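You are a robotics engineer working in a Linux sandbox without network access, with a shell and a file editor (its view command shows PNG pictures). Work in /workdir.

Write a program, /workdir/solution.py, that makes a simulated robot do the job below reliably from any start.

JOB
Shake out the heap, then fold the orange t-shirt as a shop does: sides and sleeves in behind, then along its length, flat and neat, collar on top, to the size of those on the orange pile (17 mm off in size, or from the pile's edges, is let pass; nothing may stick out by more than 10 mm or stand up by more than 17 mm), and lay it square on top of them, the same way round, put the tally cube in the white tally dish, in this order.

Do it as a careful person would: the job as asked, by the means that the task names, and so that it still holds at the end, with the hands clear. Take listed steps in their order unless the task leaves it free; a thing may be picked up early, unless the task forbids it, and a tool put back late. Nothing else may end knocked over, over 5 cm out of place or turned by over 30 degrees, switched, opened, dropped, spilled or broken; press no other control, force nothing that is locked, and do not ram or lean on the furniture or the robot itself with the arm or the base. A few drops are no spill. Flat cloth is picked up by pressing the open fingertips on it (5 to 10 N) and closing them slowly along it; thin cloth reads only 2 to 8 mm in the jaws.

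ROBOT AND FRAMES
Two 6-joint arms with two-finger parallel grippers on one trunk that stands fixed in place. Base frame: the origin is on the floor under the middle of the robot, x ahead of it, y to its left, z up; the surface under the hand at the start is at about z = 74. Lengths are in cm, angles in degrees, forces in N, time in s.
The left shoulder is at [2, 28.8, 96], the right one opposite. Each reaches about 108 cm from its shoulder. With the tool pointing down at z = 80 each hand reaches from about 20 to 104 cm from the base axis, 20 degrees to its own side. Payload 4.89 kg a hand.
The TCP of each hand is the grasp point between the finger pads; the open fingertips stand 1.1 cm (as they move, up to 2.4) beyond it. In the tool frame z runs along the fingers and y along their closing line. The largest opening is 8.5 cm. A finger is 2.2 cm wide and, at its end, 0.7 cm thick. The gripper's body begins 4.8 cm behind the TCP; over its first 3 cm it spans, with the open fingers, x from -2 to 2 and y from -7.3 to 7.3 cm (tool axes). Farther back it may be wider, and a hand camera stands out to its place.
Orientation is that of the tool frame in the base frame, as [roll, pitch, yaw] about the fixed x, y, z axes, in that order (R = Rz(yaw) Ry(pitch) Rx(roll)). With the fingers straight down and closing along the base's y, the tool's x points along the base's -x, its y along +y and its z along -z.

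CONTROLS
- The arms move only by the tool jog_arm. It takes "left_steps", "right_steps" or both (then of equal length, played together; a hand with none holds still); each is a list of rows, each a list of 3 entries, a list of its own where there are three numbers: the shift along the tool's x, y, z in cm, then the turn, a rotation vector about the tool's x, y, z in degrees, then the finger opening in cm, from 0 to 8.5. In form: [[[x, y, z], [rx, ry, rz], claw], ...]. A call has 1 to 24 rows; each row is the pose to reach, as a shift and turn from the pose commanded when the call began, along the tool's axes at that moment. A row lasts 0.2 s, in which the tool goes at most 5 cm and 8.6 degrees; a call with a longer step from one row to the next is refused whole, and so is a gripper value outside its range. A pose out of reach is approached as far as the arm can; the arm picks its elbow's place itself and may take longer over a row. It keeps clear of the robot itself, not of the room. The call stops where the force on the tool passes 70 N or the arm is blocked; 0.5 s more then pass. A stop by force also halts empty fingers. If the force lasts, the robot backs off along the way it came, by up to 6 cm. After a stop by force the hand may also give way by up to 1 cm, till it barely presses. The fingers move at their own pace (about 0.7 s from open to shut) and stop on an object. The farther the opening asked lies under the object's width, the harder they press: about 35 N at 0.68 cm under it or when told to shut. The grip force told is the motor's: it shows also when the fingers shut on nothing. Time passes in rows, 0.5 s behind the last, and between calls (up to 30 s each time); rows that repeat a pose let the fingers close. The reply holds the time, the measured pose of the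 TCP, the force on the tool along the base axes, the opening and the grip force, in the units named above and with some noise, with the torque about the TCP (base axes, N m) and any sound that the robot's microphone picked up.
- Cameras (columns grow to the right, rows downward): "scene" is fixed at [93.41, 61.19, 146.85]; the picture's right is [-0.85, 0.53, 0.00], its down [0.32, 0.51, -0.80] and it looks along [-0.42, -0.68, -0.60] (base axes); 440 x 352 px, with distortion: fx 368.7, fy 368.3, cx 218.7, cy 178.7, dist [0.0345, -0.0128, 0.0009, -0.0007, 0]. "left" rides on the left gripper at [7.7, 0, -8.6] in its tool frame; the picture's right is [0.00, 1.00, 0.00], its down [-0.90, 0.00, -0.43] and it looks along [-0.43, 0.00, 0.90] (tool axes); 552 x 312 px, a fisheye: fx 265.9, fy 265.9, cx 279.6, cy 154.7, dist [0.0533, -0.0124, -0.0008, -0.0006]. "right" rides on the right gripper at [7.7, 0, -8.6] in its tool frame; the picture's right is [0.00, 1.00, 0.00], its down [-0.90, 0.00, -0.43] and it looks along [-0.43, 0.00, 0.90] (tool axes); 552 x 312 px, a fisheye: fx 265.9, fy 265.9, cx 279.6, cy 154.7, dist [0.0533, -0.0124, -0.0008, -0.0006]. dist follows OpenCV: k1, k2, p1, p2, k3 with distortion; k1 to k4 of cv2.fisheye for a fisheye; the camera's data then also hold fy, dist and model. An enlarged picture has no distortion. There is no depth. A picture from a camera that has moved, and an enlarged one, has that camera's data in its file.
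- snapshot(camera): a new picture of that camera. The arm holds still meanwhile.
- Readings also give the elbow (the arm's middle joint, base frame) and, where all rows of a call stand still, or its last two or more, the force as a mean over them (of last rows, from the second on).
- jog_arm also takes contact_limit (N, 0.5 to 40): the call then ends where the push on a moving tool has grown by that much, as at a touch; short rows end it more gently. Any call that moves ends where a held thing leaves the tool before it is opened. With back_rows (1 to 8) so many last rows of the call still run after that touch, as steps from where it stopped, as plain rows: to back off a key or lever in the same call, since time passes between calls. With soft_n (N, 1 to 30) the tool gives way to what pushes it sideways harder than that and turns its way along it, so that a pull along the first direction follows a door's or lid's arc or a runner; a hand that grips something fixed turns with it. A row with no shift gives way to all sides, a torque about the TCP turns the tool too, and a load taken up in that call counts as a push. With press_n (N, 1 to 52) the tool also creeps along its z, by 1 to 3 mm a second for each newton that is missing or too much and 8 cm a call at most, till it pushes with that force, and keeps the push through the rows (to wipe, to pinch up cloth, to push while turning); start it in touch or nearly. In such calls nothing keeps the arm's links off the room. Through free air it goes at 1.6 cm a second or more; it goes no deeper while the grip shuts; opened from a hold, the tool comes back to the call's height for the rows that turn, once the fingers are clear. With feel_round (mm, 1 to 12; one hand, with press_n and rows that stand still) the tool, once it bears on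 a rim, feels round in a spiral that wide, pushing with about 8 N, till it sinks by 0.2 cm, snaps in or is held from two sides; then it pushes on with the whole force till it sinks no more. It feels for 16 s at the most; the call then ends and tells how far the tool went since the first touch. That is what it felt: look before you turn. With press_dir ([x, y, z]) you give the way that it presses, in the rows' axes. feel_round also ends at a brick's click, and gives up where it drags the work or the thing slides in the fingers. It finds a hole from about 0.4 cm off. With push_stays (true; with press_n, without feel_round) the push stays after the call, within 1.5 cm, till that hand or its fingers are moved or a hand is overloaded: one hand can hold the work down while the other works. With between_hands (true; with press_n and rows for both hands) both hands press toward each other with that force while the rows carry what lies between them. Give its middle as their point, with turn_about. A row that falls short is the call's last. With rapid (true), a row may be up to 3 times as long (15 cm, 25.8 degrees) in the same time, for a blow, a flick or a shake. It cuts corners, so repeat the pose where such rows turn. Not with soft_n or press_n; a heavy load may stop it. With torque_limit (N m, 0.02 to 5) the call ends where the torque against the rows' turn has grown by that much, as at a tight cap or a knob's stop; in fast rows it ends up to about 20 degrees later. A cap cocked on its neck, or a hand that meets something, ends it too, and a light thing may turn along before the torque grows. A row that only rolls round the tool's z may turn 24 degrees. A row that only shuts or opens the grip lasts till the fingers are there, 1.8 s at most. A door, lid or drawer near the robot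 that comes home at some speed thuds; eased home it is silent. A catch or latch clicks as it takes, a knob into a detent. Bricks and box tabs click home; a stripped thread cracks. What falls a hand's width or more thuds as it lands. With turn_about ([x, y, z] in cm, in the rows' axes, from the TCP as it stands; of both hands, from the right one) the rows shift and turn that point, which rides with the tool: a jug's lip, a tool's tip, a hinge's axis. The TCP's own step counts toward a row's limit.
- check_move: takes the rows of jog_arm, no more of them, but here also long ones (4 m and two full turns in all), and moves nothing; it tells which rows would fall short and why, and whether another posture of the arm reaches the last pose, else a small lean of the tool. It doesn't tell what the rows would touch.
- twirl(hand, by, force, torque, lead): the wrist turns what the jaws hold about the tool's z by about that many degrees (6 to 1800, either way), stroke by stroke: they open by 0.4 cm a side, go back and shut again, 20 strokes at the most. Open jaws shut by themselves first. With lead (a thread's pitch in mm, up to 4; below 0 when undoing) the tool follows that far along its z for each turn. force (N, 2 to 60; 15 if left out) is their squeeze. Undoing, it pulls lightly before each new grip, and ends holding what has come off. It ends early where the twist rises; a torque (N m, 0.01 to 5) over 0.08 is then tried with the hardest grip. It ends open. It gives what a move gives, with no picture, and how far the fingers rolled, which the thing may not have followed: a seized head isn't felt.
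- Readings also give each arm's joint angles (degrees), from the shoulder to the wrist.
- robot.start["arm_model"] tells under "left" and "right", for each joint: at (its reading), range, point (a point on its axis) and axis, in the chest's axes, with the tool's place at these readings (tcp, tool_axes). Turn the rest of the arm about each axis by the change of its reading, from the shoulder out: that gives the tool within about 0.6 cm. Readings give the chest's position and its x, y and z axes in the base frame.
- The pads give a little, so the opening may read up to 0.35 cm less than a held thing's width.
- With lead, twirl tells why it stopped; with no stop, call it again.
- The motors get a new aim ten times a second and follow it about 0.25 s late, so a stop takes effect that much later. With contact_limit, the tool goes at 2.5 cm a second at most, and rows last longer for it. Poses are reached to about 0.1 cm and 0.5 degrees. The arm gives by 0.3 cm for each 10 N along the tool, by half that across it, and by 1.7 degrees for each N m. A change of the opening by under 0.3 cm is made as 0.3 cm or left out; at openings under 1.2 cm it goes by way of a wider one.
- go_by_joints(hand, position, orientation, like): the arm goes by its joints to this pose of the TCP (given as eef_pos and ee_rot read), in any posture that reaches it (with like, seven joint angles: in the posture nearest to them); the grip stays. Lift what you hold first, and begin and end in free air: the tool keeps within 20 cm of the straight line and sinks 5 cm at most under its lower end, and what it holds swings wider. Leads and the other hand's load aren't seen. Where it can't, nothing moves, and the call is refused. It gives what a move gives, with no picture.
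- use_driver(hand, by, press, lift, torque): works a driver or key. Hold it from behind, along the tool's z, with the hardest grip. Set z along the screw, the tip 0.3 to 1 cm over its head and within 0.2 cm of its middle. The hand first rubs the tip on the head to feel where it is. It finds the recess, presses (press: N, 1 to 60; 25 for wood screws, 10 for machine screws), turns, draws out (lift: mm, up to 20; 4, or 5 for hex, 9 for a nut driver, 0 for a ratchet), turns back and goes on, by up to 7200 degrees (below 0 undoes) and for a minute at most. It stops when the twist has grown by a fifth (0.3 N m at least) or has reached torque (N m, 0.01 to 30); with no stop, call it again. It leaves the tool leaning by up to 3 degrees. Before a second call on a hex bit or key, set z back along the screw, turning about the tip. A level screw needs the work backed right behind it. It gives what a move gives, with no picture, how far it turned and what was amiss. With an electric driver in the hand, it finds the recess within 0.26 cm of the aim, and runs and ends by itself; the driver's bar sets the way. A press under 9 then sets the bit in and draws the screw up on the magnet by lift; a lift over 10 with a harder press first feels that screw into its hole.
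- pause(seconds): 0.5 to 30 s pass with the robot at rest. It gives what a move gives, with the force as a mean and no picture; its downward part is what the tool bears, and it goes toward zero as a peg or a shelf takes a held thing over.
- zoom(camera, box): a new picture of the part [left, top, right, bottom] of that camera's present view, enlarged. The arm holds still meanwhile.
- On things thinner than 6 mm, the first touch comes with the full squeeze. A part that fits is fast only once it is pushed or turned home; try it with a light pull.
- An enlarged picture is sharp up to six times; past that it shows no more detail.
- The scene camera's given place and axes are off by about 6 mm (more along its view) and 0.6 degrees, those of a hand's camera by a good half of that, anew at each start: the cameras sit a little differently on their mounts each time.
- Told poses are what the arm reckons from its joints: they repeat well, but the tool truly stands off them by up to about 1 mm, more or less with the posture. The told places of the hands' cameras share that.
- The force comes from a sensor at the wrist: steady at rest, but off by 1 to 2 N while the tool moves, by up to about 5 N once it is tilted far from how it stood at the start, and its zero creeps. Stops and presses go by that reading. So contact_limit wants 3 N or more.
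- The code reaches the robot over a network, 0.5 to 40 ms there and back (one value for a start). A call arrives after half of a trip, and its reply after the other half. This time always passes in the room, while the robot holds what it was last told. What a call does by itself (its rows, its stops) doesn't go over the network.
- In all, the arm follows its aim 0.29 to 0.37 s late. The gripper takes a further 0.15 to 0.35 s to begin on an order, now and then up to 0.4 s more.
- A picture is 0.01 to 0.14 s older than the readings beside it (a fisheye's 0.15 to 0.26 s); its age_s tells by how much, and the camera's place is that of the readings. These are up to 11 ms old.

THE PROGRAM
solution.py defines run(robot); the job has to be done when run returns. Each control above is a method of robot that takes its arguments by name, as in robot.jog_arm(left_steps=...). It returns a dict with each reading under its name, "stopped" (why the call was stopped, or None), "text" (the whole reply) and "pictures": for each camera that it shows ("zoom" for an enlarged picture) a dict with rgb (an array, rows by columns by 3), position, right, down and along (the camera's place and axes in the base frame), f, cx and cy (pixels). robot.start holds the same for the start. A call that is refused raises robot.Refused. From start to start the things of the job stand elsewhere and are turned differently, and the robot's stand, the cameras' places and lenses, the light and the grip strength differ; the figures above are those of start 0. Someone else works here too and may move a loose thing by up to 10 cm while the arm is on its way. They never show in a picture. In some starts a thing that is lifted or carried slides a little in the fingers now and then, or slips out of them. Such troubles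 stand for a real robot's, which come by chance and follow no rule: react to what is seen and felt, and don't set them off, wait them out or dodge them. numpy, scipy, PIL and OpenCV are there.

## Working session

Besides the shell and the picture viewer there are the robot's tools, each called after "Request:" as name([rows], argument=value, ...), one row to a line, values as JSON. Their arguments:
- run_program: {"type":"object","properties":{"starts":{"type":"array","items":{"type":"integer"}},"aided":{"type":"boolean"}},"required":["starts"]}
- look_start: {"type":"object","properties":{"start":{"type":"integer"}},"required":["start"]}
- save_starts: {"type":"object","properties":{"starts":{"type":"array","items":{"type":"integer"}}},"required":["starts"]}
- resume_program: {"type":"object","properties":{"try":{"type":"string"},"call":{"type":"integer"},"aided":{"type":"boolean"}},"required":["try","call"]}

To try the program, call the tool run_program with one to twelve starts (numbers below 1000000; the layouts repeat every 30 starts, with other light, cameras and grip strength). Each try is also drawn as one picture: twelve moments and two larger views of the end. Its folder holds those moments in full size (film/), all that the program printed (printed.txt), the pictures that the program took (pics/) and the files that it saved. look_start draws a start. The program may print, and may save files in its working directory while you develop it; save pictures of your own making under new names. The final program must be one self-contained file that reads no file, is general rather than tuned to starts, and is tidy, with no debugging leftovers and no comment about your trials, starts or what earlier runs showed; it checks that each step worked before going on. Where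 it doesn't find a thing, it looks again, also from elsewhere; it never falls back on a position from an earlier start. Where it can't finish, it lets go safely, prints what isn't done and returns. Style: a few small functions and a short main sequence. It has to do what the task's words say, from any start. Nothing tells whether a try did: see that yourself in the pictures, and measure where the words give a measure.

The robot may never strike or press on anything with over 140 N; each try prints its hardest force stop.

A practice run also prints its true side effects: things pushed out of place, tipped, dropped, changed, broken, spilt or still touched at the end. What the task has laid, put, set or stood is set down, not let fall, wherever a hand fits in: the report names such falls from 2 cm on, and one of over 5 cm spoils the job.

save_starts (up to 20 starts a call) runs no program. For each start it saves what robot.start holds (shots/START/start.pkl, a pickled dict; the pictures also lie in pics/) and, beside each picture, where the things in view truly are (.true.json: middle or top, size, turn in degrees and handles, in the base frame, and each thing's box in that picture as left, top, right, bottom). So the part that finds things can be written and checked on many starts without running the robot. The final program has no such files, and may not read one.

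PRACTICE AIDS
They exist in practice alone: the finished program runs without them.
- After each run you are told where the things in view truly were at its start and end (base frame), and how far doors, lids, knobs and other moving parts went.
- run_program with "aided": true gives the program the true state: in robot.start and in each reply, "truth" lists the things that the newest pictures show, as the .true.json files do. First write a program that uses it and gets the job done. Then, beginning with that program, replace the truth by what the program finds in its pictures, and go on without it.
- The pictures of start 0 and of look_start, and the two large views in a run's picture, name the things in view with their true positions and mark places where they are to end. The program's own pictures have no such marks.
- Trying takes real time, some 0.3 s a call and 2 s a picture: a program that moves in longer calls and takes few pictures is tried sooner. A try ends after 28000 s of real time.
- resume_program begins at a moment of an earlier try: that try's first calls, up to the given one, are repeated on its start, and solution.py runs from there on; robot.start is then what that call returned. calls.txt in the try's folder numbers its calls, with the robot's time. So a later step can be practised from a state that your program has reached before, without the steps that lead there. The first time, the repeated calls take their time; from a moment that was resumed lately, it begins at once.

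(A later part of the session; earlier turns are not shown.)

View /workdir/m.png

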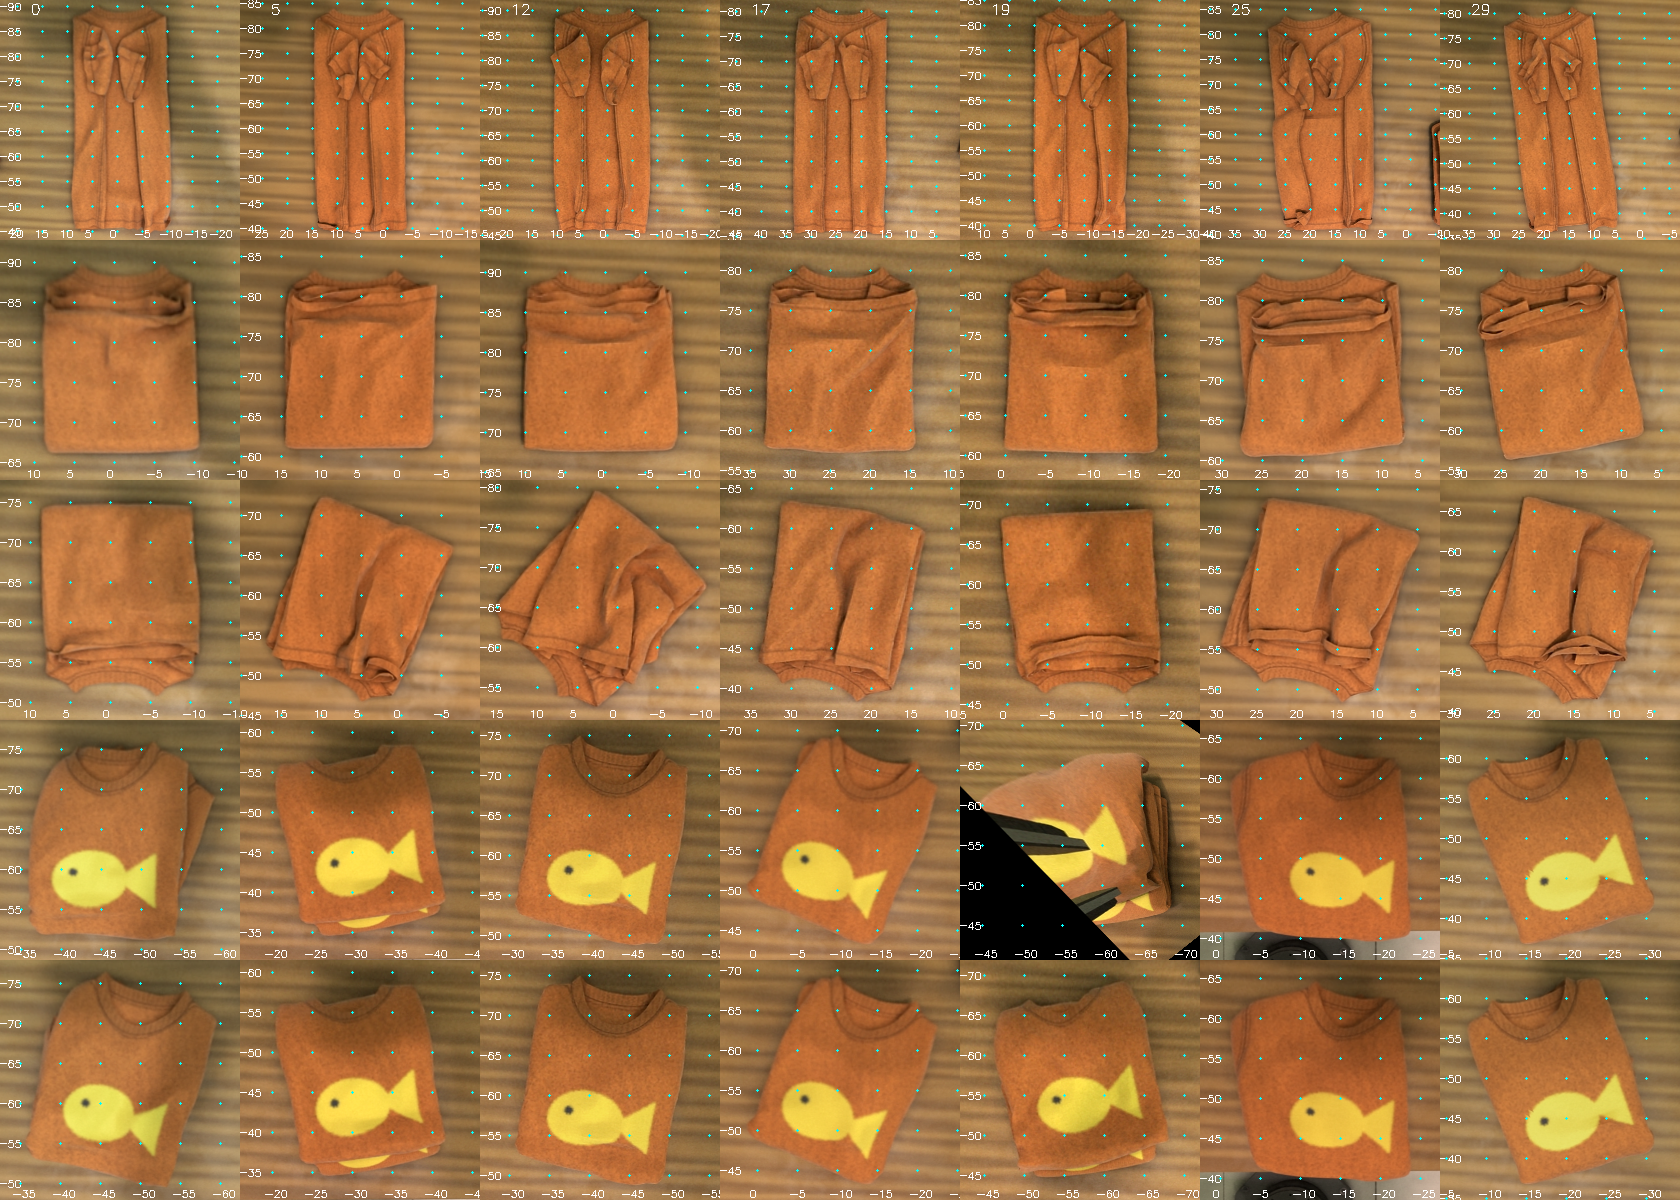

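```bash
cd /workdir/runs; for s in 0 5 12 17 19 29; do echo $s; grep "turn_round/slide" 014_start$s/log.txt | sed 's/.*slide t//; s/l \[5.*w4... r/r/' | cut -c1-100 | tail -6 | head -4; done; for s in 0 5 12; do grep "tally\|= find_" 014_start$s/log.txt | grep -v ZOOM | grep -v "look t" | cut -c8-175; done
```

```text
0
 113.7 r [77.9, -0.7, 3.0, -66.3, -0.0, 0.1] F[0.3, 0.0, 0.0] w8.51 
 114.9 r [77.9, -0.7, 0.0, -66.3, 0.0, 0.2] F[0.3, 0.4, 2.0] w8.51 
 115.8 r [77.9, -0.7, -0.1, -66.3, 0.1, 0.3] F[0.0, 0.3, 3.1] w8.51 
 121.3 r [64.1, -1.6, -0.1, 125.7, -0.1, -0.2] F[1.0, 0.7, 2.5] w8.55 
5
 114.2 l [71.9, 5.1, 3.0, -125.1, -0.3, -0.0] F[0.9, 0.6, 0.0] w8.48 r [55.0, -32.8, 25.0, 45.1, -0.
 115.2 l [72.0, 5.1, 0.0, -125.1, -0.3, -0.0] F[-1.1, -0.7, 2.1] w8.51 
 116.1 l [72.0, 5.1, -0.1, -125.1, -0.3, -0.0] F[-0.8, -0.2, 3.2] w8.51 
 121.6 l [58.0, 4.9, -0.2, 66.7, -0.1, -0.3] F[1.3, -0.4, 1.3] w8.51 
12
 110.2 l [78.8, 0.8, 3.0, -125.4, -0.2, 0.0] F[-0.1, 0.5, 0.2] w8.51 r [55.0, -37.2, 25.0, 45.3, -0.
 111.2 l [78.8, 0.8, 0.1, -125.4, -0.1, -0.0] F[0.4, 0.7, 1.4] w8.51 
 112.1 l [78.8, 0.8, -0.1, -125.4, -0.2, 0.1] F[0.0, 0.8, 3.6] w8.51 
 117.5 l [65.5, 0.5, -0.2, 66.7, 0.1, -0.2] F[1.1, 0.1, 0.5] w8.51 
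17
 131.0 l [68.8, 23.9, -0.0, -112.0, -0.3, -0.1] F[-0.4, 0.3, 2.0] w8.51 
 131.9 l [68.8, 23.9, -0.2, -112.0, -0.4, -0.1] F[-0.1, 0.4, 2.6] w8.51 
 132.7 l [68.8, 23.9, -0.4, -112.0, -0.2, -0.0] F[-0.5, 0.7, 5.1] w8.51 
 138.1 l [52.1, 24.1, -0.4, 79.8, -0.0, -0.1] F[1.9, 0.3, 1.9] w8.51 
19
 111.9 l [55.2, 28.4, 25.0, -45.3, -0.3, 0.0] F[-0.1, 0.1, 0.0] w3.96 r [71.7, -9.5, 2.8, -69.6, -0.
 113.0 r [71.7, -9.5, -0.0, -69.6, -0.1, -0.0] F[-0.2, -0.1, 2.4] w8.51 
 113.8 r [71.7, -9.5, -0.2, -69.6, 0.1, 0.0] F[-0.6, -0.1, 5.2] w8.56 
 119.3 r [57.6, -9.3, -0.2, 121.9, 0.2, 0.0] F[2.0, 0.4, 3.5] w8.6 
29
 116.6 l [68.9, 17.8, 3.0, -117.2, -0.3, 0.0] F[0.0, -0.3, 0.0] w8.51 r [53.9, -20.3, 24.9, 44.7, 0.
 117.8 l [68.9, 17.8, 0.1, -117.2, -0.3, 0.0] F[0.3, 0.3, 2.4] w8.51 
 118.7 l [68.9, 17.8, -0.1, -117.2, -0.3, 0.1] F[0.1, 0.1, 4.2] w8.51 
 124.2 l [55.7, 15.0, -0.3, 74.7, 0.1, 0.3] F[0.8, 0.1, 0.8] w8.51 
  = find_cube [60.31, 25.35] 71.57
  = find_dish [77.8, -72.7]
  = find_cube [60.17, 25.2] 74.05
#81 tally/move_cube t 169.8 l [60.2, 25.2, 5.1, -16.1, -0.0, -0.0] F[-0.2, -0.2, 0.6] w5.99 r [45.3, -12.8, 25.0, 44.7, -0.1, -0.2] F[0.4, -0.1, 0.0] w4.03 
#82 tally/move_cube t 172.4 l [60.2, 25.2, 0.3, -16.1, -0.0, -0.0] F[0.1, -0.1, 0.5] w5.99 
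#83 tally/move_cube t 174.3 l [60.2, 25.2, 0.3, -16.1, -0.0, -0.0] F[0.3, 0.2, 0.6] w2.48 
#84 tally/move_cube t 177.2 l [61.1, -1.5, 2.5, -38.4, 0.0, 0.0] F[0.8, -0.1, 0.2] w2.48 
#85 tally/move_cube t 179.1 l [61.1, -1.5, 0.3, -38.4, 0.1, 0.1] F[0.4, 0.0, 0.7] w2.48 STOP stopped in row 1 (left hand): the force on the tool changed by as much as w
#86 tally/move_cube t 180.8 l [61.1, -1.5, 0.4, -38.4, 0.0, 0.0] F[0.1, -0.1, 0.4] w3.59 
#87 tally/move_cube t 182.1 l [61.1, -1.5, 10.3, -38.4, 0.1, 0.1] F[-0.6, 0.0, -0.2] w3.59 
  = find_cube [60.5, -1.06] 53.13
#90 tally/move_cube t 188.0 l [45.5, 37.0, 24.9, -44.9, 0.0, -0.1] F[0.0, -0.6, -0.2] w4.0 r [60.6, -1.2, 5.0, 52.9, -0.1, -0.3] F[0.6, 0.0, 0.2] w5.99 
#91 tally/move_cube t 190.6 r [60.7, -1.2, 0.3, 52.8, 0.0, -0.3] F[0.0, 0.2, 0.5] w5.99 
#92 tally/move_cube t 192.5 r [60.7, -1.2, 0.3, 52.8, 0.0, -0.3] F[0.4, 0.2, 0.3] w2.48 
  = find_dish None
#95 tally/move_cube/see_dish/survey t 198.1 l [67.7, 44.0, 45.0, -0.0, -0.0, 0.0] F[-0.1, -0.6, -0.3] w8.51 r [67.7, -44.0, 45.0, 0.0, 0.3, 0.0] F[0.4, 0.2, 0.0] w8.51 
  = find_cube [61.73, -9.31] 90.0
  = find_dish [77.8, -72.7]
  = find_dish [77.3, -71.25]
#100 tally/move_cube t 204.1 r [77.4, -71.2, 2.5, -22.3, 0.2, 0.1] F[0.3, -0.1, 0.2] w0.0 
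#101 tally/move_cube t 205.8 r [77.4, -71.2, 0.8, -22.2, 0.2, 0.1] F[0.4, 0.1, 0.8] w0.0 STOP stopped in row 1 (right hand): the force on the tool changed by as much as
#102 tally/move_cube t 207.4 r [77.4, -71.2, 0.9, -22.2, 0.2, 0.1] F[0.2, 0.0, -0.2] w3.59 
#103 tally/move_cube t 208.7 r [77.4, -71.2, 10.9, -22.2, 0.3, 0.1] F[0.6, 0.0, -0.5] w3.59 
  = find_cube None
#106 tally/see_cube/survey t 214.2 l [67.7, 44.2, 44.9, 0.0, -0.1, 0.0] F[-0.3, -0.3, 0.2] w8.47 r [67.8, -44.0, 44.9, -0.2, -0.1, -0.3] F[0.6, -0.3, 0.2] w8.51 
  = find_cube [61.76, -9.24] 0.0
  = find_dish [77.8, -72.7]
  = find_cube [62.25, -9.58] 90.0
#111 tally/move_cube t 220.0 l [47.2, 28.5, 25.0, -44.9, -0.2, 0.1] F[-0.6, -0.4, 0.0] w4.0 r [62.3, -9.6, 4.9, -0.3, -0.1, -0.2] F[0.1, 0.4, 0.3] w6.03 
#112 tally/move_cube t 222.6 r [62.3, -9.6, 0.2, -0.3, -0.1, -0.2] F[0.2, 0.1, 0.2] w6.03 
#113 tally/move_cube t 224.7 r [62.3, -9.6, 0.2, -0.3, -0.1, -0.2] F[0.1, 0.1, 0.8] w2.52 
  = find_dish [77.4, -71.3]
#116 tally/move_cube t 231.4 r [77.4, -71.3, 2.5, -22.4, -0.1, 0.0] F[0.4, 0.1, 0.5] w2.48 
#117 tally/move_cube t 232.9 r [77.3, -71.3, 1.3, -22.4, -0.1, 0.0] F[0.6, 0.0, 1.2] w2.48 STOP stopped in row 1 (right hand): the force on the tool changed by as much 
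#118 tally/move_cube t 234.5 r [77.4, -71.3, 1.4, -22.4, -0.1, 0.0] F[0.3, -0.1, 0.1] w3.55 
#119 tally/move_cube t 235.8 r [77.4, -71.3, 11.3, -22.4, -0.1, 0.0] F[0.3, -0.1, -0.5] w3.55 
  = find_cube [77.18, -71.26] 68.2
  = find_cube [44.99, 40.83] 26.57
  = find_dish [72.1, -47.5]
  = find_cube [45.2, 40.88] 29.74
#74 tally/move_cube t 155.7 l [44.9, 40.9, 4.8, 29.9, 0.1, -0.3] F[-0.1, 0.0, 0.9] w5.99 r [38.0, -10.0, 25.1, 44.9, -0.1, 0.2] F[-0.2, 0.3, -0.5] w4.03 
#75 tally/move_cube t 158.2 l [44.8, 40.9, 0.1, 29.9, -0.0, -0.4] F[0.4, -0.2, 0.7] w5.99 
#76 tally/move_cube t 160.3 l [44.8, 40.9, 0.1, 29.9, 0.1, -0.3] F[0.4, 0.1, 0.6] w2.49 
#77 tally/move_cube t 163.9 l [54.9, 4.9, 2.4, -36.7, 0.0, -0.1] F[0.1, 0.0, 1.0] w2.49 
#78 tally/move_cube t 165.8 l [54.9, 4.9, 0.1, -36.6, 0.1, -0.1] F[-0.5, 0.2, 1.1] w2.49 STOP stopped in row 1 (left hand): the force on the tool changed by as much as 
#79 tally/move_cube t 167.3 l [54.9, 4.9, 0.2, -36.6, 0.1, -0.1] F[0.1, -0.7, 0.1] w3.61 
#80 tally/move_cube t 168.5 l [55.0, 4.9, 10.2, -36.6, 0.1, -0.1] F[0.0, 0.5, 0.0] w3.61 
  = find_cube [55.23, 4.98] 53.13
#83 tally/move_cube t 174.1 l [40.5, 43.1, 25.0, -45.3, -0.2, -0.1] F[-0.1, 0.1, 0.6] w4.0 r [55.1, 5.0, 5.0, 53.0, -0.0, 0.1] F[0.0, 0.1, 0.4] w6.05 
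#84 tally/move_cube t 176.6 r [55.2, 5.0, 0.4, 53.0, -0.0, 0.1] F[0.1, 0.2, 0.3] w6.05 
#85 tally/move_cube t 178.5 r [55.2, 5.0, 0.4, 53.0, -0.0, 0.1] F[-0.1, 0.4, 0.2] w2.49 
  = find_dish [72.05, -47.7]
#88 tally/move_cube t 183.8 r [72.0, -47.8, 2.5, -5.0, 0.1, -0.1] F[0.4, 0.6, 0.1] w0.0 
#89 tally/move_cube t 185.4 r [72.0, -47.7, 0.8, -5.0, 0.1, -0.1] F[-0.2, 0.6, 1.2] w0.0 STOP stopped in row 1 (right hand): the force on the tool changed by as much as
#90 tally/move_cube t 186.9 r [72.0, -47.7, 0.9, -5.0, 0.1, -0.1] F[0.1, 0.3, -0.2] w3.61 
#91 tally/move_cube t 188.2 r [72.0, -47.7, 10.9, -5.0, 0.1, -0.1] F[0.3, 0.2, -0.8] w3.61 
  = find_cube None
#94 tally/see_cube/survey t 194.1 l [67.7, 44.1, 45.0, 0.1, -0.0, 0.1] F[0.4, -0.3, 0.6] w8.51 r [67.7, -44.1, 45.1, -0.2, 0.1, -0.1] F[-0.1, 0.5, -0.5] w8.51 
  = find_cube [68.48, -22.37] 26.56
  = find_dish [72.1, -47.5]
  = find_cube [68.36, -22.75] 26.57
#99 tally/move_cube t 199.5 l [53.4, 15.3, 25.1, -44.9, -0.1, -0.2] F[0.6, 0.5, -0.6] w3.95 r [68.4, -22.8, 5.1, 26.5, 0.1, -0.0] F[0.0, 0.2, 0.2] w5.99 
#100 tally/move_cube t 202.0 r [68.3, -22.8, 0.3, 26.5, 0.1, -0.0] F[0.3, 0.6, 0.0] w5.99 
#101 tally/move_cube t 204.1 r [68.3, -22.8, 0.3, 26.5, 0.1, -0.0] F[0.2, 0.7, 0.0] w2.52 
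  = find_dish [71.85, -47.45]
#104 tally/move_cube t 209.2 r [71.8, -47.5, 2.5, -4.7, -0.0, -0.1] F[-0.1, 0.3, 0.2] w2.49 
#105 tally/move_cube t 210.7 r [71.9, -47.5, 1.0, -4.7, 0.0, 0.0] F[0.8, 0.4, 1.8] w2.49 STOP stopped in row 1 (right hand): the force on the tool changed by as much as
#106 tally/move_cube t 212.2 r [71.9, -47.5, 1.1, -4.7, 0.0, 0.0] F[0.1, 0.6, 0.3] w3.61 
#107 tally/move_cube t 213.4 r [71.8, -47.5, 11.1, -4.7, 0.0, 0.0] F[0.0, 0.2, -0.4] w3.61 
  = find_cube [71.72, -47.14] 90.0
  = find_cube [60.54, 38.26] 26.57
  = find_dish [89.5, -59.2]
  = find_cube [60.61, 38.42] 21.8
#74 tally/move_cube t 156.2 l [60.6, 38.4, 5.0, 21.9, 0.2, 0.1] F[1.4, 0.5, 0.1] w6.05 r [45.6, -10.0, 25.1, 44.9, -0.1, -0.1] F[-0.1, -0.3, 0.3] w4.03 
#75 tally/move_cube t 158.8 l [60.6, 38.4, 0.3, 21.9, 0.1, 0.0] F[0.5, 0.0, 0.4] w6.05 
#76 tally/move_cube t 160.8 l [60.6, 38.4, 0.3, 21.9, 0.1, 0.0] F[0.4, 0.0, 0.1] w2.5 
#77 tally/move_cube t 164.1 l [62.5, 0.4, 2.6, -36.2, 0.0, -0.3] F[0.7, -0.1, 0.4] w2.5 
#78 tally/move_cube t 165.9 l [62.5, 0.4, 0.3, -36.1, 0.0, -0.3] F[1.0, 0.0, 0.6] w2.5 STOP stopped in row 1 (left hand): the force on the tool changed by as much as wa
#79 tally/move_cube t 167.4 l [62.5, 0.5, 0.4, -36.1, 0.0, -0.3] F[0.5, 0.2, -0.3] w3.55 
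#80 tally/move_cube t 168.7 l [62.5, 0.5, 10.5, -36.1, 0.0, -0.3] F[0.9, 0.1, -0.1] w3.55 
  = find_cube [62.49, 0.59] 53.13
#83 tally/move_cube t 174.4 l [47.6, 38.5, 25.2, -44.9, 0.1, 0.4] F[0.9, -0.1, 0.0] w4.03 r [62.5, 0.6, 5.1, 52.8, -0.1, -0.0] F[0.0, 0.2, 0.2] w6.05 
#84 tally/move_cube t 176.9 r [62.5, 0.5, 0.3, 52.8, -0.1, -0.0] F[0.3, -0.2, 0.1] w6.05 
#85 tally/move_cube t 179.0 r [62.5, 0.5, 0.3, 52.9, -0.1, -0.0] F[-0.1, -0.3, 0.3] w2.53 
  = find_dish None
#88 tally/move_cube/see_dish/survey t 184.2 l [67.7, 44.0, 45.1, -0.0, 0.1, 0.0] F[0.7, -0.4, 0.2] w8.51 r [67.7, -44.0, 44.9, -0.2, -0.1, 0.0] F[-0.2, 0.1, -0.1] w8.51
  = find_cube [60.09, 2.55] 71.56
  = find_dish [89.5, -59.2]
  = find_dish [88.4, -58.5]
#93 tally/move_cube t 190.0 r [88.4, -58.6, 2.5, -11.3, -0.2, -0.1] F[-0.1, 0.1, 0.2] w0.0 
#94 tally/move_cube t 191.6 r [88.4, -58.6, 0.8, -11.3, -0.2, -0.1] F[-0.1, 0.0, 0.8] w0.0 STOP stopped in row 1 (right hand): the force on the tool changed by as much 
#95 tally/move_cube t 193.1 r [88.4, -58.5, 0.9, -11.3, -0.2, -0.1] F[0.1, -0.1, 0.4] w3.58 
#96 tally/move_cube t 194.3 r [88.3, -58.5, 10.9, -11.3, -0.2, -0.1] F[0.1, -0.4, -0.6] w3.58 
  = find_cube None
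#99 tally/see_cube/survey t 199.2 l [67.6, 43.9, 45.0, -0.1, 0.2, -0.2] F[0.1, 0.1, -0.5] w8.51 r [67.6, -44.0, 44.9, -0.3, 0.2, 0.3] F[0.1, 0.0, -0.2] w8.51 
  = find_cube [60.0, 2.79] 0.0
  = find_dish [89.5, -59.2]
  = find_cube [60.34, 3.37] 69.44
#104 tally/move_cube t 206.6 l [45.3, 41.2, 25.0, -44.8, 0.1, 0.1] F[0.6, -0.3, -0.1] w4.03 r [60.4, 3.5, 5.1, 69.3, 0.0, 0.1] F[-0.4, -0.4, 0.3] w6.05 
#105 tally/move_cube t 209.1 r [60.4, 3.4, 0.3, 69.3, 0.0, 0.1] F[-0.1, 0.4, 0.3] w6.05 
#106 tally/move_cube t 211.5 r [60.4, 3.4, 0.3, 69.3, 0.0, 0.1] F[-0.1, 0.0, 0.5] w2.5 
  = find_dish [88.5, -58.7]
#109 tally/move_cube t 218.2 r [88.5, -58.7, 2.5, -11.6, 0.3, 0.3] F[-0.4, -0.1, 0.1] w2.5 
#110 tally/move_cube t 219.8 r [88.5, -58.7, 1.0, -11.6, 0.2, 0.3] F[-0.3, -0.2, 0.9] w2.5 STOP stopped in row 1 (right hand): the force on the tool changed by as much 
#111 tally/move_cube t 221.3 r [88.5, -58.7, 1.1, -11.6, 0.2, 0.3] F[-0.4, 0.1, -0.4] w3.55 
#112 tally/move_cube t 222.5 r [88.5, -58.6, 11.1, -11.6, 0.3, 0.3] F[0.1, 0.5, -0.2] w3.55 
  = find_cube [88.38, -58.78] 78.69
```

```bash
cd /workdir/dev; cat b.sh; wc -l motion.py sight.py hem.py hands.py job.py spy.py; cat motion.py
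```

```text
#!/bin/bash
cd /workdir/dev; cat motion.py sight.py hem.py hands.py job.py "$@" spy.py > /workdir/solution.py; python3 -m pyflakes /workdir/solution.py 2>/dev/null | head
  147 motion.py
  117 sight.py
   40 hem.py
  109 hands.py
  256 job.py
   39 spy.py
  708 total
from collections import namedtuple

import numpy as np
import cv2
from scipy import ndimage, optimize
from scipy.spatial.transform import Rotation

TABLE = 74.0
PILE = 4.2
HANDS = ('left', 'right')
SIDE = {'left': 1.0, 'right': -1.0}
BASE = {'left': np.array([6.0, 42.0]), 'right': np.array([6.0, -42.0])}
TIP = 2.3
Box = namedtuple('Box', 'middle up length width')


def unit(v):
    v = np.asarray(v, float)
    return v / max(np.linalg.norm(v), 1e-9)


def heading(deg):
    return np.array([np.cos(np.radians(deg)), np.sin(np.radians(deg))])


def angle(v):
    return np.degrees(np.arctan2(v[1], v[0]))


def left_of(v):
    return np.array([-v[1], v[0]])


def wrap(deg, about=0.0, period=360.0):
    return (deg - about + period / 2) % period - period / 2 + about


def pose(xy, height, yaw=0.0, lean=(0.0, 0.0), grip=0.0):
    return np.array([xy[0], xy[1], height, yaw, lean[0], lean[1], grip], float)


def frame(p):
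    c, s = heading(p[3])
    axes = cv2.Rodrigues(np.radians([p[5], -p[4], 0.0]))[0] @ [[-c, -s, 0], [-s, c, 0], [0, 0, -1.0]]
    return np.array([p[0], p[1], TABLE + p[2]]) - TIP * axes[:, 2], axes


def read_pose(hand, reading):
    axes = Rotation.from_euler('xyz', reading[hand + '_ee_rot'], degrees=True).as_matrix()
    tip = np.array(reading[hand + '_eef_pos']) + TIP * axes[:, 2]
    lean = unit(axes[:2, 2]) * np.degrees(np.arccos(min(1.0, -axes[2, 2])))
    level = Rotation.from_rotvec([-lean[1], lean[0], 0], degrees=True).as_matrix() @ axes
    yaw = wrap(angle(-level[:2, 0]), -SIDE[hand] * reading[hand + '_joint angles'][0])
    return pose(tip, tip[2] - TABLE, yaw, lean, np.clip(reading[hand + '_width'], 0, 8.5))


def spare_reach(hand, p):
    tcp, axes = frame(p)
    z = axes[:, 2]
    wrist = tcp - 24.2 * z - [*BASE[hand], 96.0]
    rho = max(np.hypot(wrist[0], wrist[1]), 13.4)
    ax, ay = left_of(heading(angle(wrist) + SIDE[hand] * np.degrees(np.arcsin(13.3 / rho))))
    link = unit([-z[2] * ay, z[2] * ax, z[0] * ay - z[1] * ax])
    return 81.7 - np.linalg.norm(wrist + 13.3 * SIDE[hand] * np.array([ax, ay, 0.0]) - 10.0 * link)


def within_reach(hand, p, way=None, spare=2.0):
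    if spare_reach(hand, p) >= spare:
        return p
    out = unit(p[:2] - BASE[hand])
    step = np.zeros(7)
    step[4:6] = out if way is None else way * np.sign(way @ out)
    leans = np.arange(0.0, 76.0, 7.5)
    room = np.array([spare_reach(hand, p + k * step) for k in leans])
    best = room.argmax() + 1
    return p + np.interp(spare, room[:best], leans[:best]) * step


def reachable(hand, p):
    p = within_reach(hand, p)
    return spare_reach(hand, p) > 1.5 and np.linalg.norm(p[4:6]) < 56


def stride(a, b, speed, turn):
    (p, r), (q, s) = frame(a), frame(b)
    turned = np.degrees(np.arccos(np.clip((np.trace(r.T @ s) - 1) / 2, -1, 1)))
    return max(np.linalg.norm(q - p) / speed, turned / turn)


class Arms:
    def __init__(self, robot):
        self.robot = robot
        self.reading = robot.start
        self.at = {h: read_pose(h, robot.start) for h in HANDS}
        for h in HANDS:
            if robot.start[h + '_gripper_force'] > 4 and robot.start[h + '_width'] < 2:
                self.at[h][6] = 0.0

    def rows(self, ways, speed, turn):
        rows = {h: [self.at[h]] for h in ways}
        for k in range(max(map(len, ways.values()))):
            goal = {h: within_reach(h, w[min(k, len(w) - 1)]) for h, w in ways.items()}
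            count = max(1, *(int(np.ceil(max(stride(rows[h][-1], goal[h], speed, turn),
                                             abs(goal[h][3] - rows[h][-1][3]) / turn))) for h in ways))
            while True:
                leg = {h: [within_reach(h, p, spare=1.0) for p in np.linspace(rows[h][-1], goal[h], count + 1)[1:]] for h in ways}
                if count > 60 or all(stride(a, b, speed, turn) < 1.02 for h in ways for a, b in zip(rows[h][-1:] + leg[h], leg[h])):
                    break
                count += 1 + count // 5
            for h in ways:
                rows[h] += [np.append(p[:6], goal[h][6]) for p in leg[h]]
        return {h: r[1:] for h, r in rows.items()}

    def move(self, ways, speed=4.8, **options):
        rows = self.rows({h: np.atleast_2d(w) for h, w in ways.items()}, speed, 24.0 if options.get('rapid') else 8.2)
        for first in range(0, max(map(len, rows.values())), 24):
            steps = {h + '_steps': [] for h in rows}
            for h in rows:
                origin, axes = frame(self.at[h])
                for row in rows[h][first:first + 24]:
                    tcp, turned = frame(row)
                    turn = Rotation.from_matrix(axes.T @ turned).as_rotvec(degrees=True)
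                    steps[h + '_steps'].append([(axes.T @ (tcp - origin)).tolist(), turn.tolist(), float(row[6])])
                    self.at[h] = row
            self.reading = self.robot.jog_arm(**steps, **options)
            told = {h: read_pose(h, self.reading) for h in rows}
            if self.reading['stopped'] or any(np.linalg.norm(told[h][:3] - self.at[h][:3]) > 1.5 for h in rows):
                for h in rows:
                    self.at[h] = np.append(told[h][:6], self.at[h][6])
                return False
        return True

    def shifted(self, hand, xy=(0.0, 0.0), up=0.0, grip=None):
        p = self.at[hand] + [xy[0], xy[1], up, 0, 0, 0, 0]
        p[6] = p[6] if grip is None else grip
        return p

    def force(self, hand):
        return np.array(self.reading[hand + '_contact_force'])

    def width(self, hand):
        return self.reading[hand + '_width']

    def holds(self, hand):
        return self.at[hand][6] < self.width(hand) - 0.12
```

```bash
cd /workdir/dev; cat sight.py hem.py
```

```text
class TopView:
    """Pictures redrawn as a map of the level `height` above the table, with colours taken relative to the wood."""

    def __init__(self, pictures, centre, half, height=0.4, cell=0.15):
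        self.origin, self.cell = np.asarray(centre, float) - half, cell
        self.xy = self.origin + cell * np.moveaxis(np.indices((np.ones(2) * 2 * half / cell).astype(int)), 0, -1)
        nearest = np.argmin([np.linalg.norm(self.xy - p['position'][:2], axis=-1) for p in pictures], axis=0)
        self.red, self.yellow, self.light = np.choose(nearest, [self.colours(p, height) for p in pictures])
        self.orange = ndimage.binary_opening((self.red > 0.125) & (self.light > -2.0), iterations=round(0.3 / cell))
        self.print = ndimage.binary_opening((self.red < -0.06) & (self.yellow > 0.2), iterations=round(0.3 / cell))

    def colours(self, picture, height):
        r, g, b = np.log(np.moveaxis(cv2.GaussianBlur(picture['rgb'].astype(np.float32), (0, 0), 1.0) + 4, -1, 0))
        brown = (r - b > 0.5) & (r - g > 0.13)
        counts, edges = np.histogram((r - g)[brown], 45, (0.1, 1.0))
        counts = ndimage.gaussian_filter1d(counts.astype(float), 1.5)
        peak = np.flatnonzero((counts == ndimage.maximum_filter1d(counts, 9)) & (counts >= 0.2 * counts.max()))[0]
        wood = brown & (abs(r - g - edges[peak] - 0.01) < 0.05)
        ray = np.dstack([self.xy, np.full(self.xy.shape[:2], TABLE + height)]) - picture['position']
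        scale = picture['f'] / np.maximum(ray @ picture['along'], 1e-3)
        u, v = ray @ picture['right'] * scale + picture['cx'], ray @ picture['down'] * scale + picture['cy']
        return [cv2.remap(c - (np.median(c[wood]) if wood.any() else 1.0), np.float32(u), np.float32(v), cv2.INTER_LINEAR, borderValue=-3.0)
                for c in (r - g, g - b, g)]

    def area(self, mask):
        return mask.sum() * self.cell ** 2

    def middle(self, mask):
        return self.xy[mask].mean(0)

    def blobs(self, mask, least, most=np.inf):
        labels, _ = ndimage.label(mask)
        areas = np.bincount(labels.ravel()) * self.cell ** 2
        return [ndimage.binary_fill_holes(labels == k) for k in range(1, len(areas)) if least < areas[k] < most]

    def outline(self, mask):
        contours, _ = cv2.findContours(mask.astype(np.uint8), cv2.RETR_EXTERNAL, cv2.CHAIN_APPROX_NONE)
        return self.origin + self.cell * max(contours, key=len)[:, 0, ::-1]

    def sample(self, image, xy):
        return ndimage.map_coordinates(image, np.moveaxis((xy - self.origin) / self.cell, -1, 0), order=1, mode='nearest')

    def depth(self, mask):
        return (ndimage.distance_transform_edt(mask) - ndimage.distance_transform_edt(~mask)) * self.cell

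    def cloths(self, where=True):
        return self.blobs(ndimage.binary_closing(self.orange | self.print, iterations=2) & where, 150)


def find_table(view):
    wood = (view.red > -0.1) & (view.yellow > -0.35)
    top = max(view.blobs(ndimage.binary_opening(wood, iterations=4), 500), key=np.sum, default=None)
    if top is None:
        return None
    xs, ys = view.xy[top.sum(1) > 0.5 * top.sum(1).max(), 0, 0], view.xy[0, top.sum(0) > 0.5 * top.sum(0).max(), 1]
    return np.array([[xs.min(), ys.min()], [xs.max(), ys.max()]])


def find_cube(view, table):
    spots = [m for m in view.blobs(view.orange & (view.red > 0.28), 2.5, 25)
             if np.all(abs(view.middle(m) - table.mean(0)) < np.ptp(table, axis=0) / 2)
             and np.median(view.red[ndimage.binary_dilation(m, iterations=round(2 / view.cell)) & ~m]) < 0.12]
    if not spots:
        return None
    cube = max(spots, key=lambda m: view.red[m].mean())
    return view.middle(cube), cv2.minAreaRect(view.outline(cube).astype(np.float32))[2]


def find_dish(view, radius=5.5):
    pale = ((view.red < -0.13) & (view.yellow < -0.2) & (view.light > -0.4)).astype(np.float32)
    wood = (abs(view.red) < 0.1).astype(np.float32)
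    steps = np.arange(-round(9 / view.cell), round(9 / view.cell) + 1) * view.cell
    r = np.hypot(*np.meshgrid(steps, steps))
    disc, ring = np.float32(r < radius), np.float32((r > radius) & (r < radius + 3))
    score = cv2.filter2D(pale, -1, disc / disc.sum()) + cv2.filter2D(wood, -1, ring / ring.sum())
    return view.xy[np.unravel_index(score.argmax(), score.shape)] if score.max() > 1.4 else None


def fit_box(outline, up):
    """Middle, lengthwise direction, length and width of a folded shirt; its sides give the direction."""
    up = heading(wrap(cv2.minAreaRect(outline.astype(np.float32))[2], angle(up), 90))
    for _ in range(2):
        u, n = outline @ up, outline @ left_of(up)
        u, n = u - (u.max() + u.min()) / 2, n - (n.max() + n.min()) / 2
        sides = [(abs(u) < 0.7 * u.max()) & (s * n > 0.5 * n.max()) for s in (1, -1)]
        up = unit(up + np.mean([np.polyfit(u[side], n[side], 1)[0] for side in sides]) * left_of(up))
    u, n = outline @ up, outline @ left_of(up)
    left, right = (np.median(n[side]) for side in sides)
    low, high = np.percentile(u, [3, 99])
    return Box((low + high) / 2 * up + (left + right) / 2 * left_of(up), up, high - low, left - right)


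def squareness(view, mask):
    return view.area(mask) / np.prod(cv2.minAreaRect(view.outline(mask).astype(np.float32))[1])


def find_pile(view):
    piles = [m for m in view.cloths() if view.area(m & view.print) > 35 and squareness(view, m) > 0.8 and view.area(m) < 750]
    if not piles:
        return None
    pile = max(piles, key=lambda m: squareness(view, m))
    return fit_box(view.outline(pile), view.middle(pile) - view.middle(pile & view.print))


def find_shirt(view, pile):
    offset = view.xy - pile.middle
    on_pile = (abs(offset @ pile.up) < pile.length / 2 + 2) & (abs(offset @ left_of(pile.up)) < pile.width / 2 + 2)
    return max(view.cloths(~on_pile), key=np.sum, default=None)


def far_ends(outline):
    hull = cv2.convexHull(outline.astype(np.float32))[:, 0]
    gaps = np.linalg.norm(hull[:, None] - hull, axis=-1)
    ends = hull[list(np.unravel_index(gaps.argmax(), gaps.shape))].astype(float)
    return ends[np.argsort(-ends[:, 1])]


def fit_hem(view, mask, width=32.0, depth=18.0):
    inside = view.depth(mask)
    along, across = np.linspace(0, depth, 10), np.linspace(-width / 2, width / 2, 17)
    edge = np.vstack([np.c_[0 * across, across], np.c_[along, 0 * along + width / 2], np.c_[along, 0 * along - width / 2]])
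    normal = np.vstack([[(1, 0)] * 17, [(0, -1)] * 10, [(0, 1)] * 10])

    def misfit(middle, deg):
        axes = np.array([heading(deg), left_of(heading(deg))])
        on = view.sample(inside, middle[..., None, :] + edge @ axes)
        within = view.sample(inside, middle[..., None, :] + (edge + 2 * normal) @ axes)
        beyond = view.sample(inside, middle[..., None, :] + (edge - 3 * normal) @ axes)
        return (np.minimum(np.abs(on), 3) + np.clip(-within, 0, 3) + 2 * np.clip(beyond + 0.5, 0, 3)).mean(-1)

    outline = view.outline(mask)[::6]
    table = np.array([misfit(outline, deg) for deg in range(0, 360, 5)])
    turn, spot = np.unravel_index(table.argmin(), table.shape)
    start = np.append(outline[spot], 5.0 * turn)
    best = optimize.minimize(lambda p: misfit(p[:2], p[2]), start, method='Nelder-Mead',
                             options=dict(initial_simplex=np.vstack([start, start + np.diag([1.0, 1.0, 3.0])]), xatol=0.05, fatol=0.005))
    return best.x[:2], heading(best.x[2]), best.fun


def hem_corners(view, mask, middle, up):
    outline = view.outline(mask)
    outline = outline[(outline - middle) @ up < 10]
    return [outline[np.argmax(outline @ (s * left_of(up) - up))] for s in (1, -1)]


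def fit_body(view, mask, hem, up, last):
    """The shirt as a box that starts at the middle of the hem; its sides up to `last` give direction and width."""
    u, n = np.array([up, left_of(up)]) @ (view.outline(mask) - hem).T
    steps = np.arange(4.0, min(last, u.max() - 2), 2.0)
    left, right = np.array([(n[abs(u - k) < 0.6].max(), n[abs(u - k) < 0.6].min()) for k in steps]).T
    slope, shift = np.polyfit(steps, (left + right) / 2, 1)
    hem, up = hem + shift * left_of(up), unit(up + slope * left_of(up))
    u, n = np.array([up, left_of(up)]) @ (view.outline(mask) - hem).T
    low = np.median(u[(abs(n) < 7) & (u < u.mean())])
    return Box(hem + low * up, up, u[abs(n) < 8].max() - low, np.median(left - right))
```

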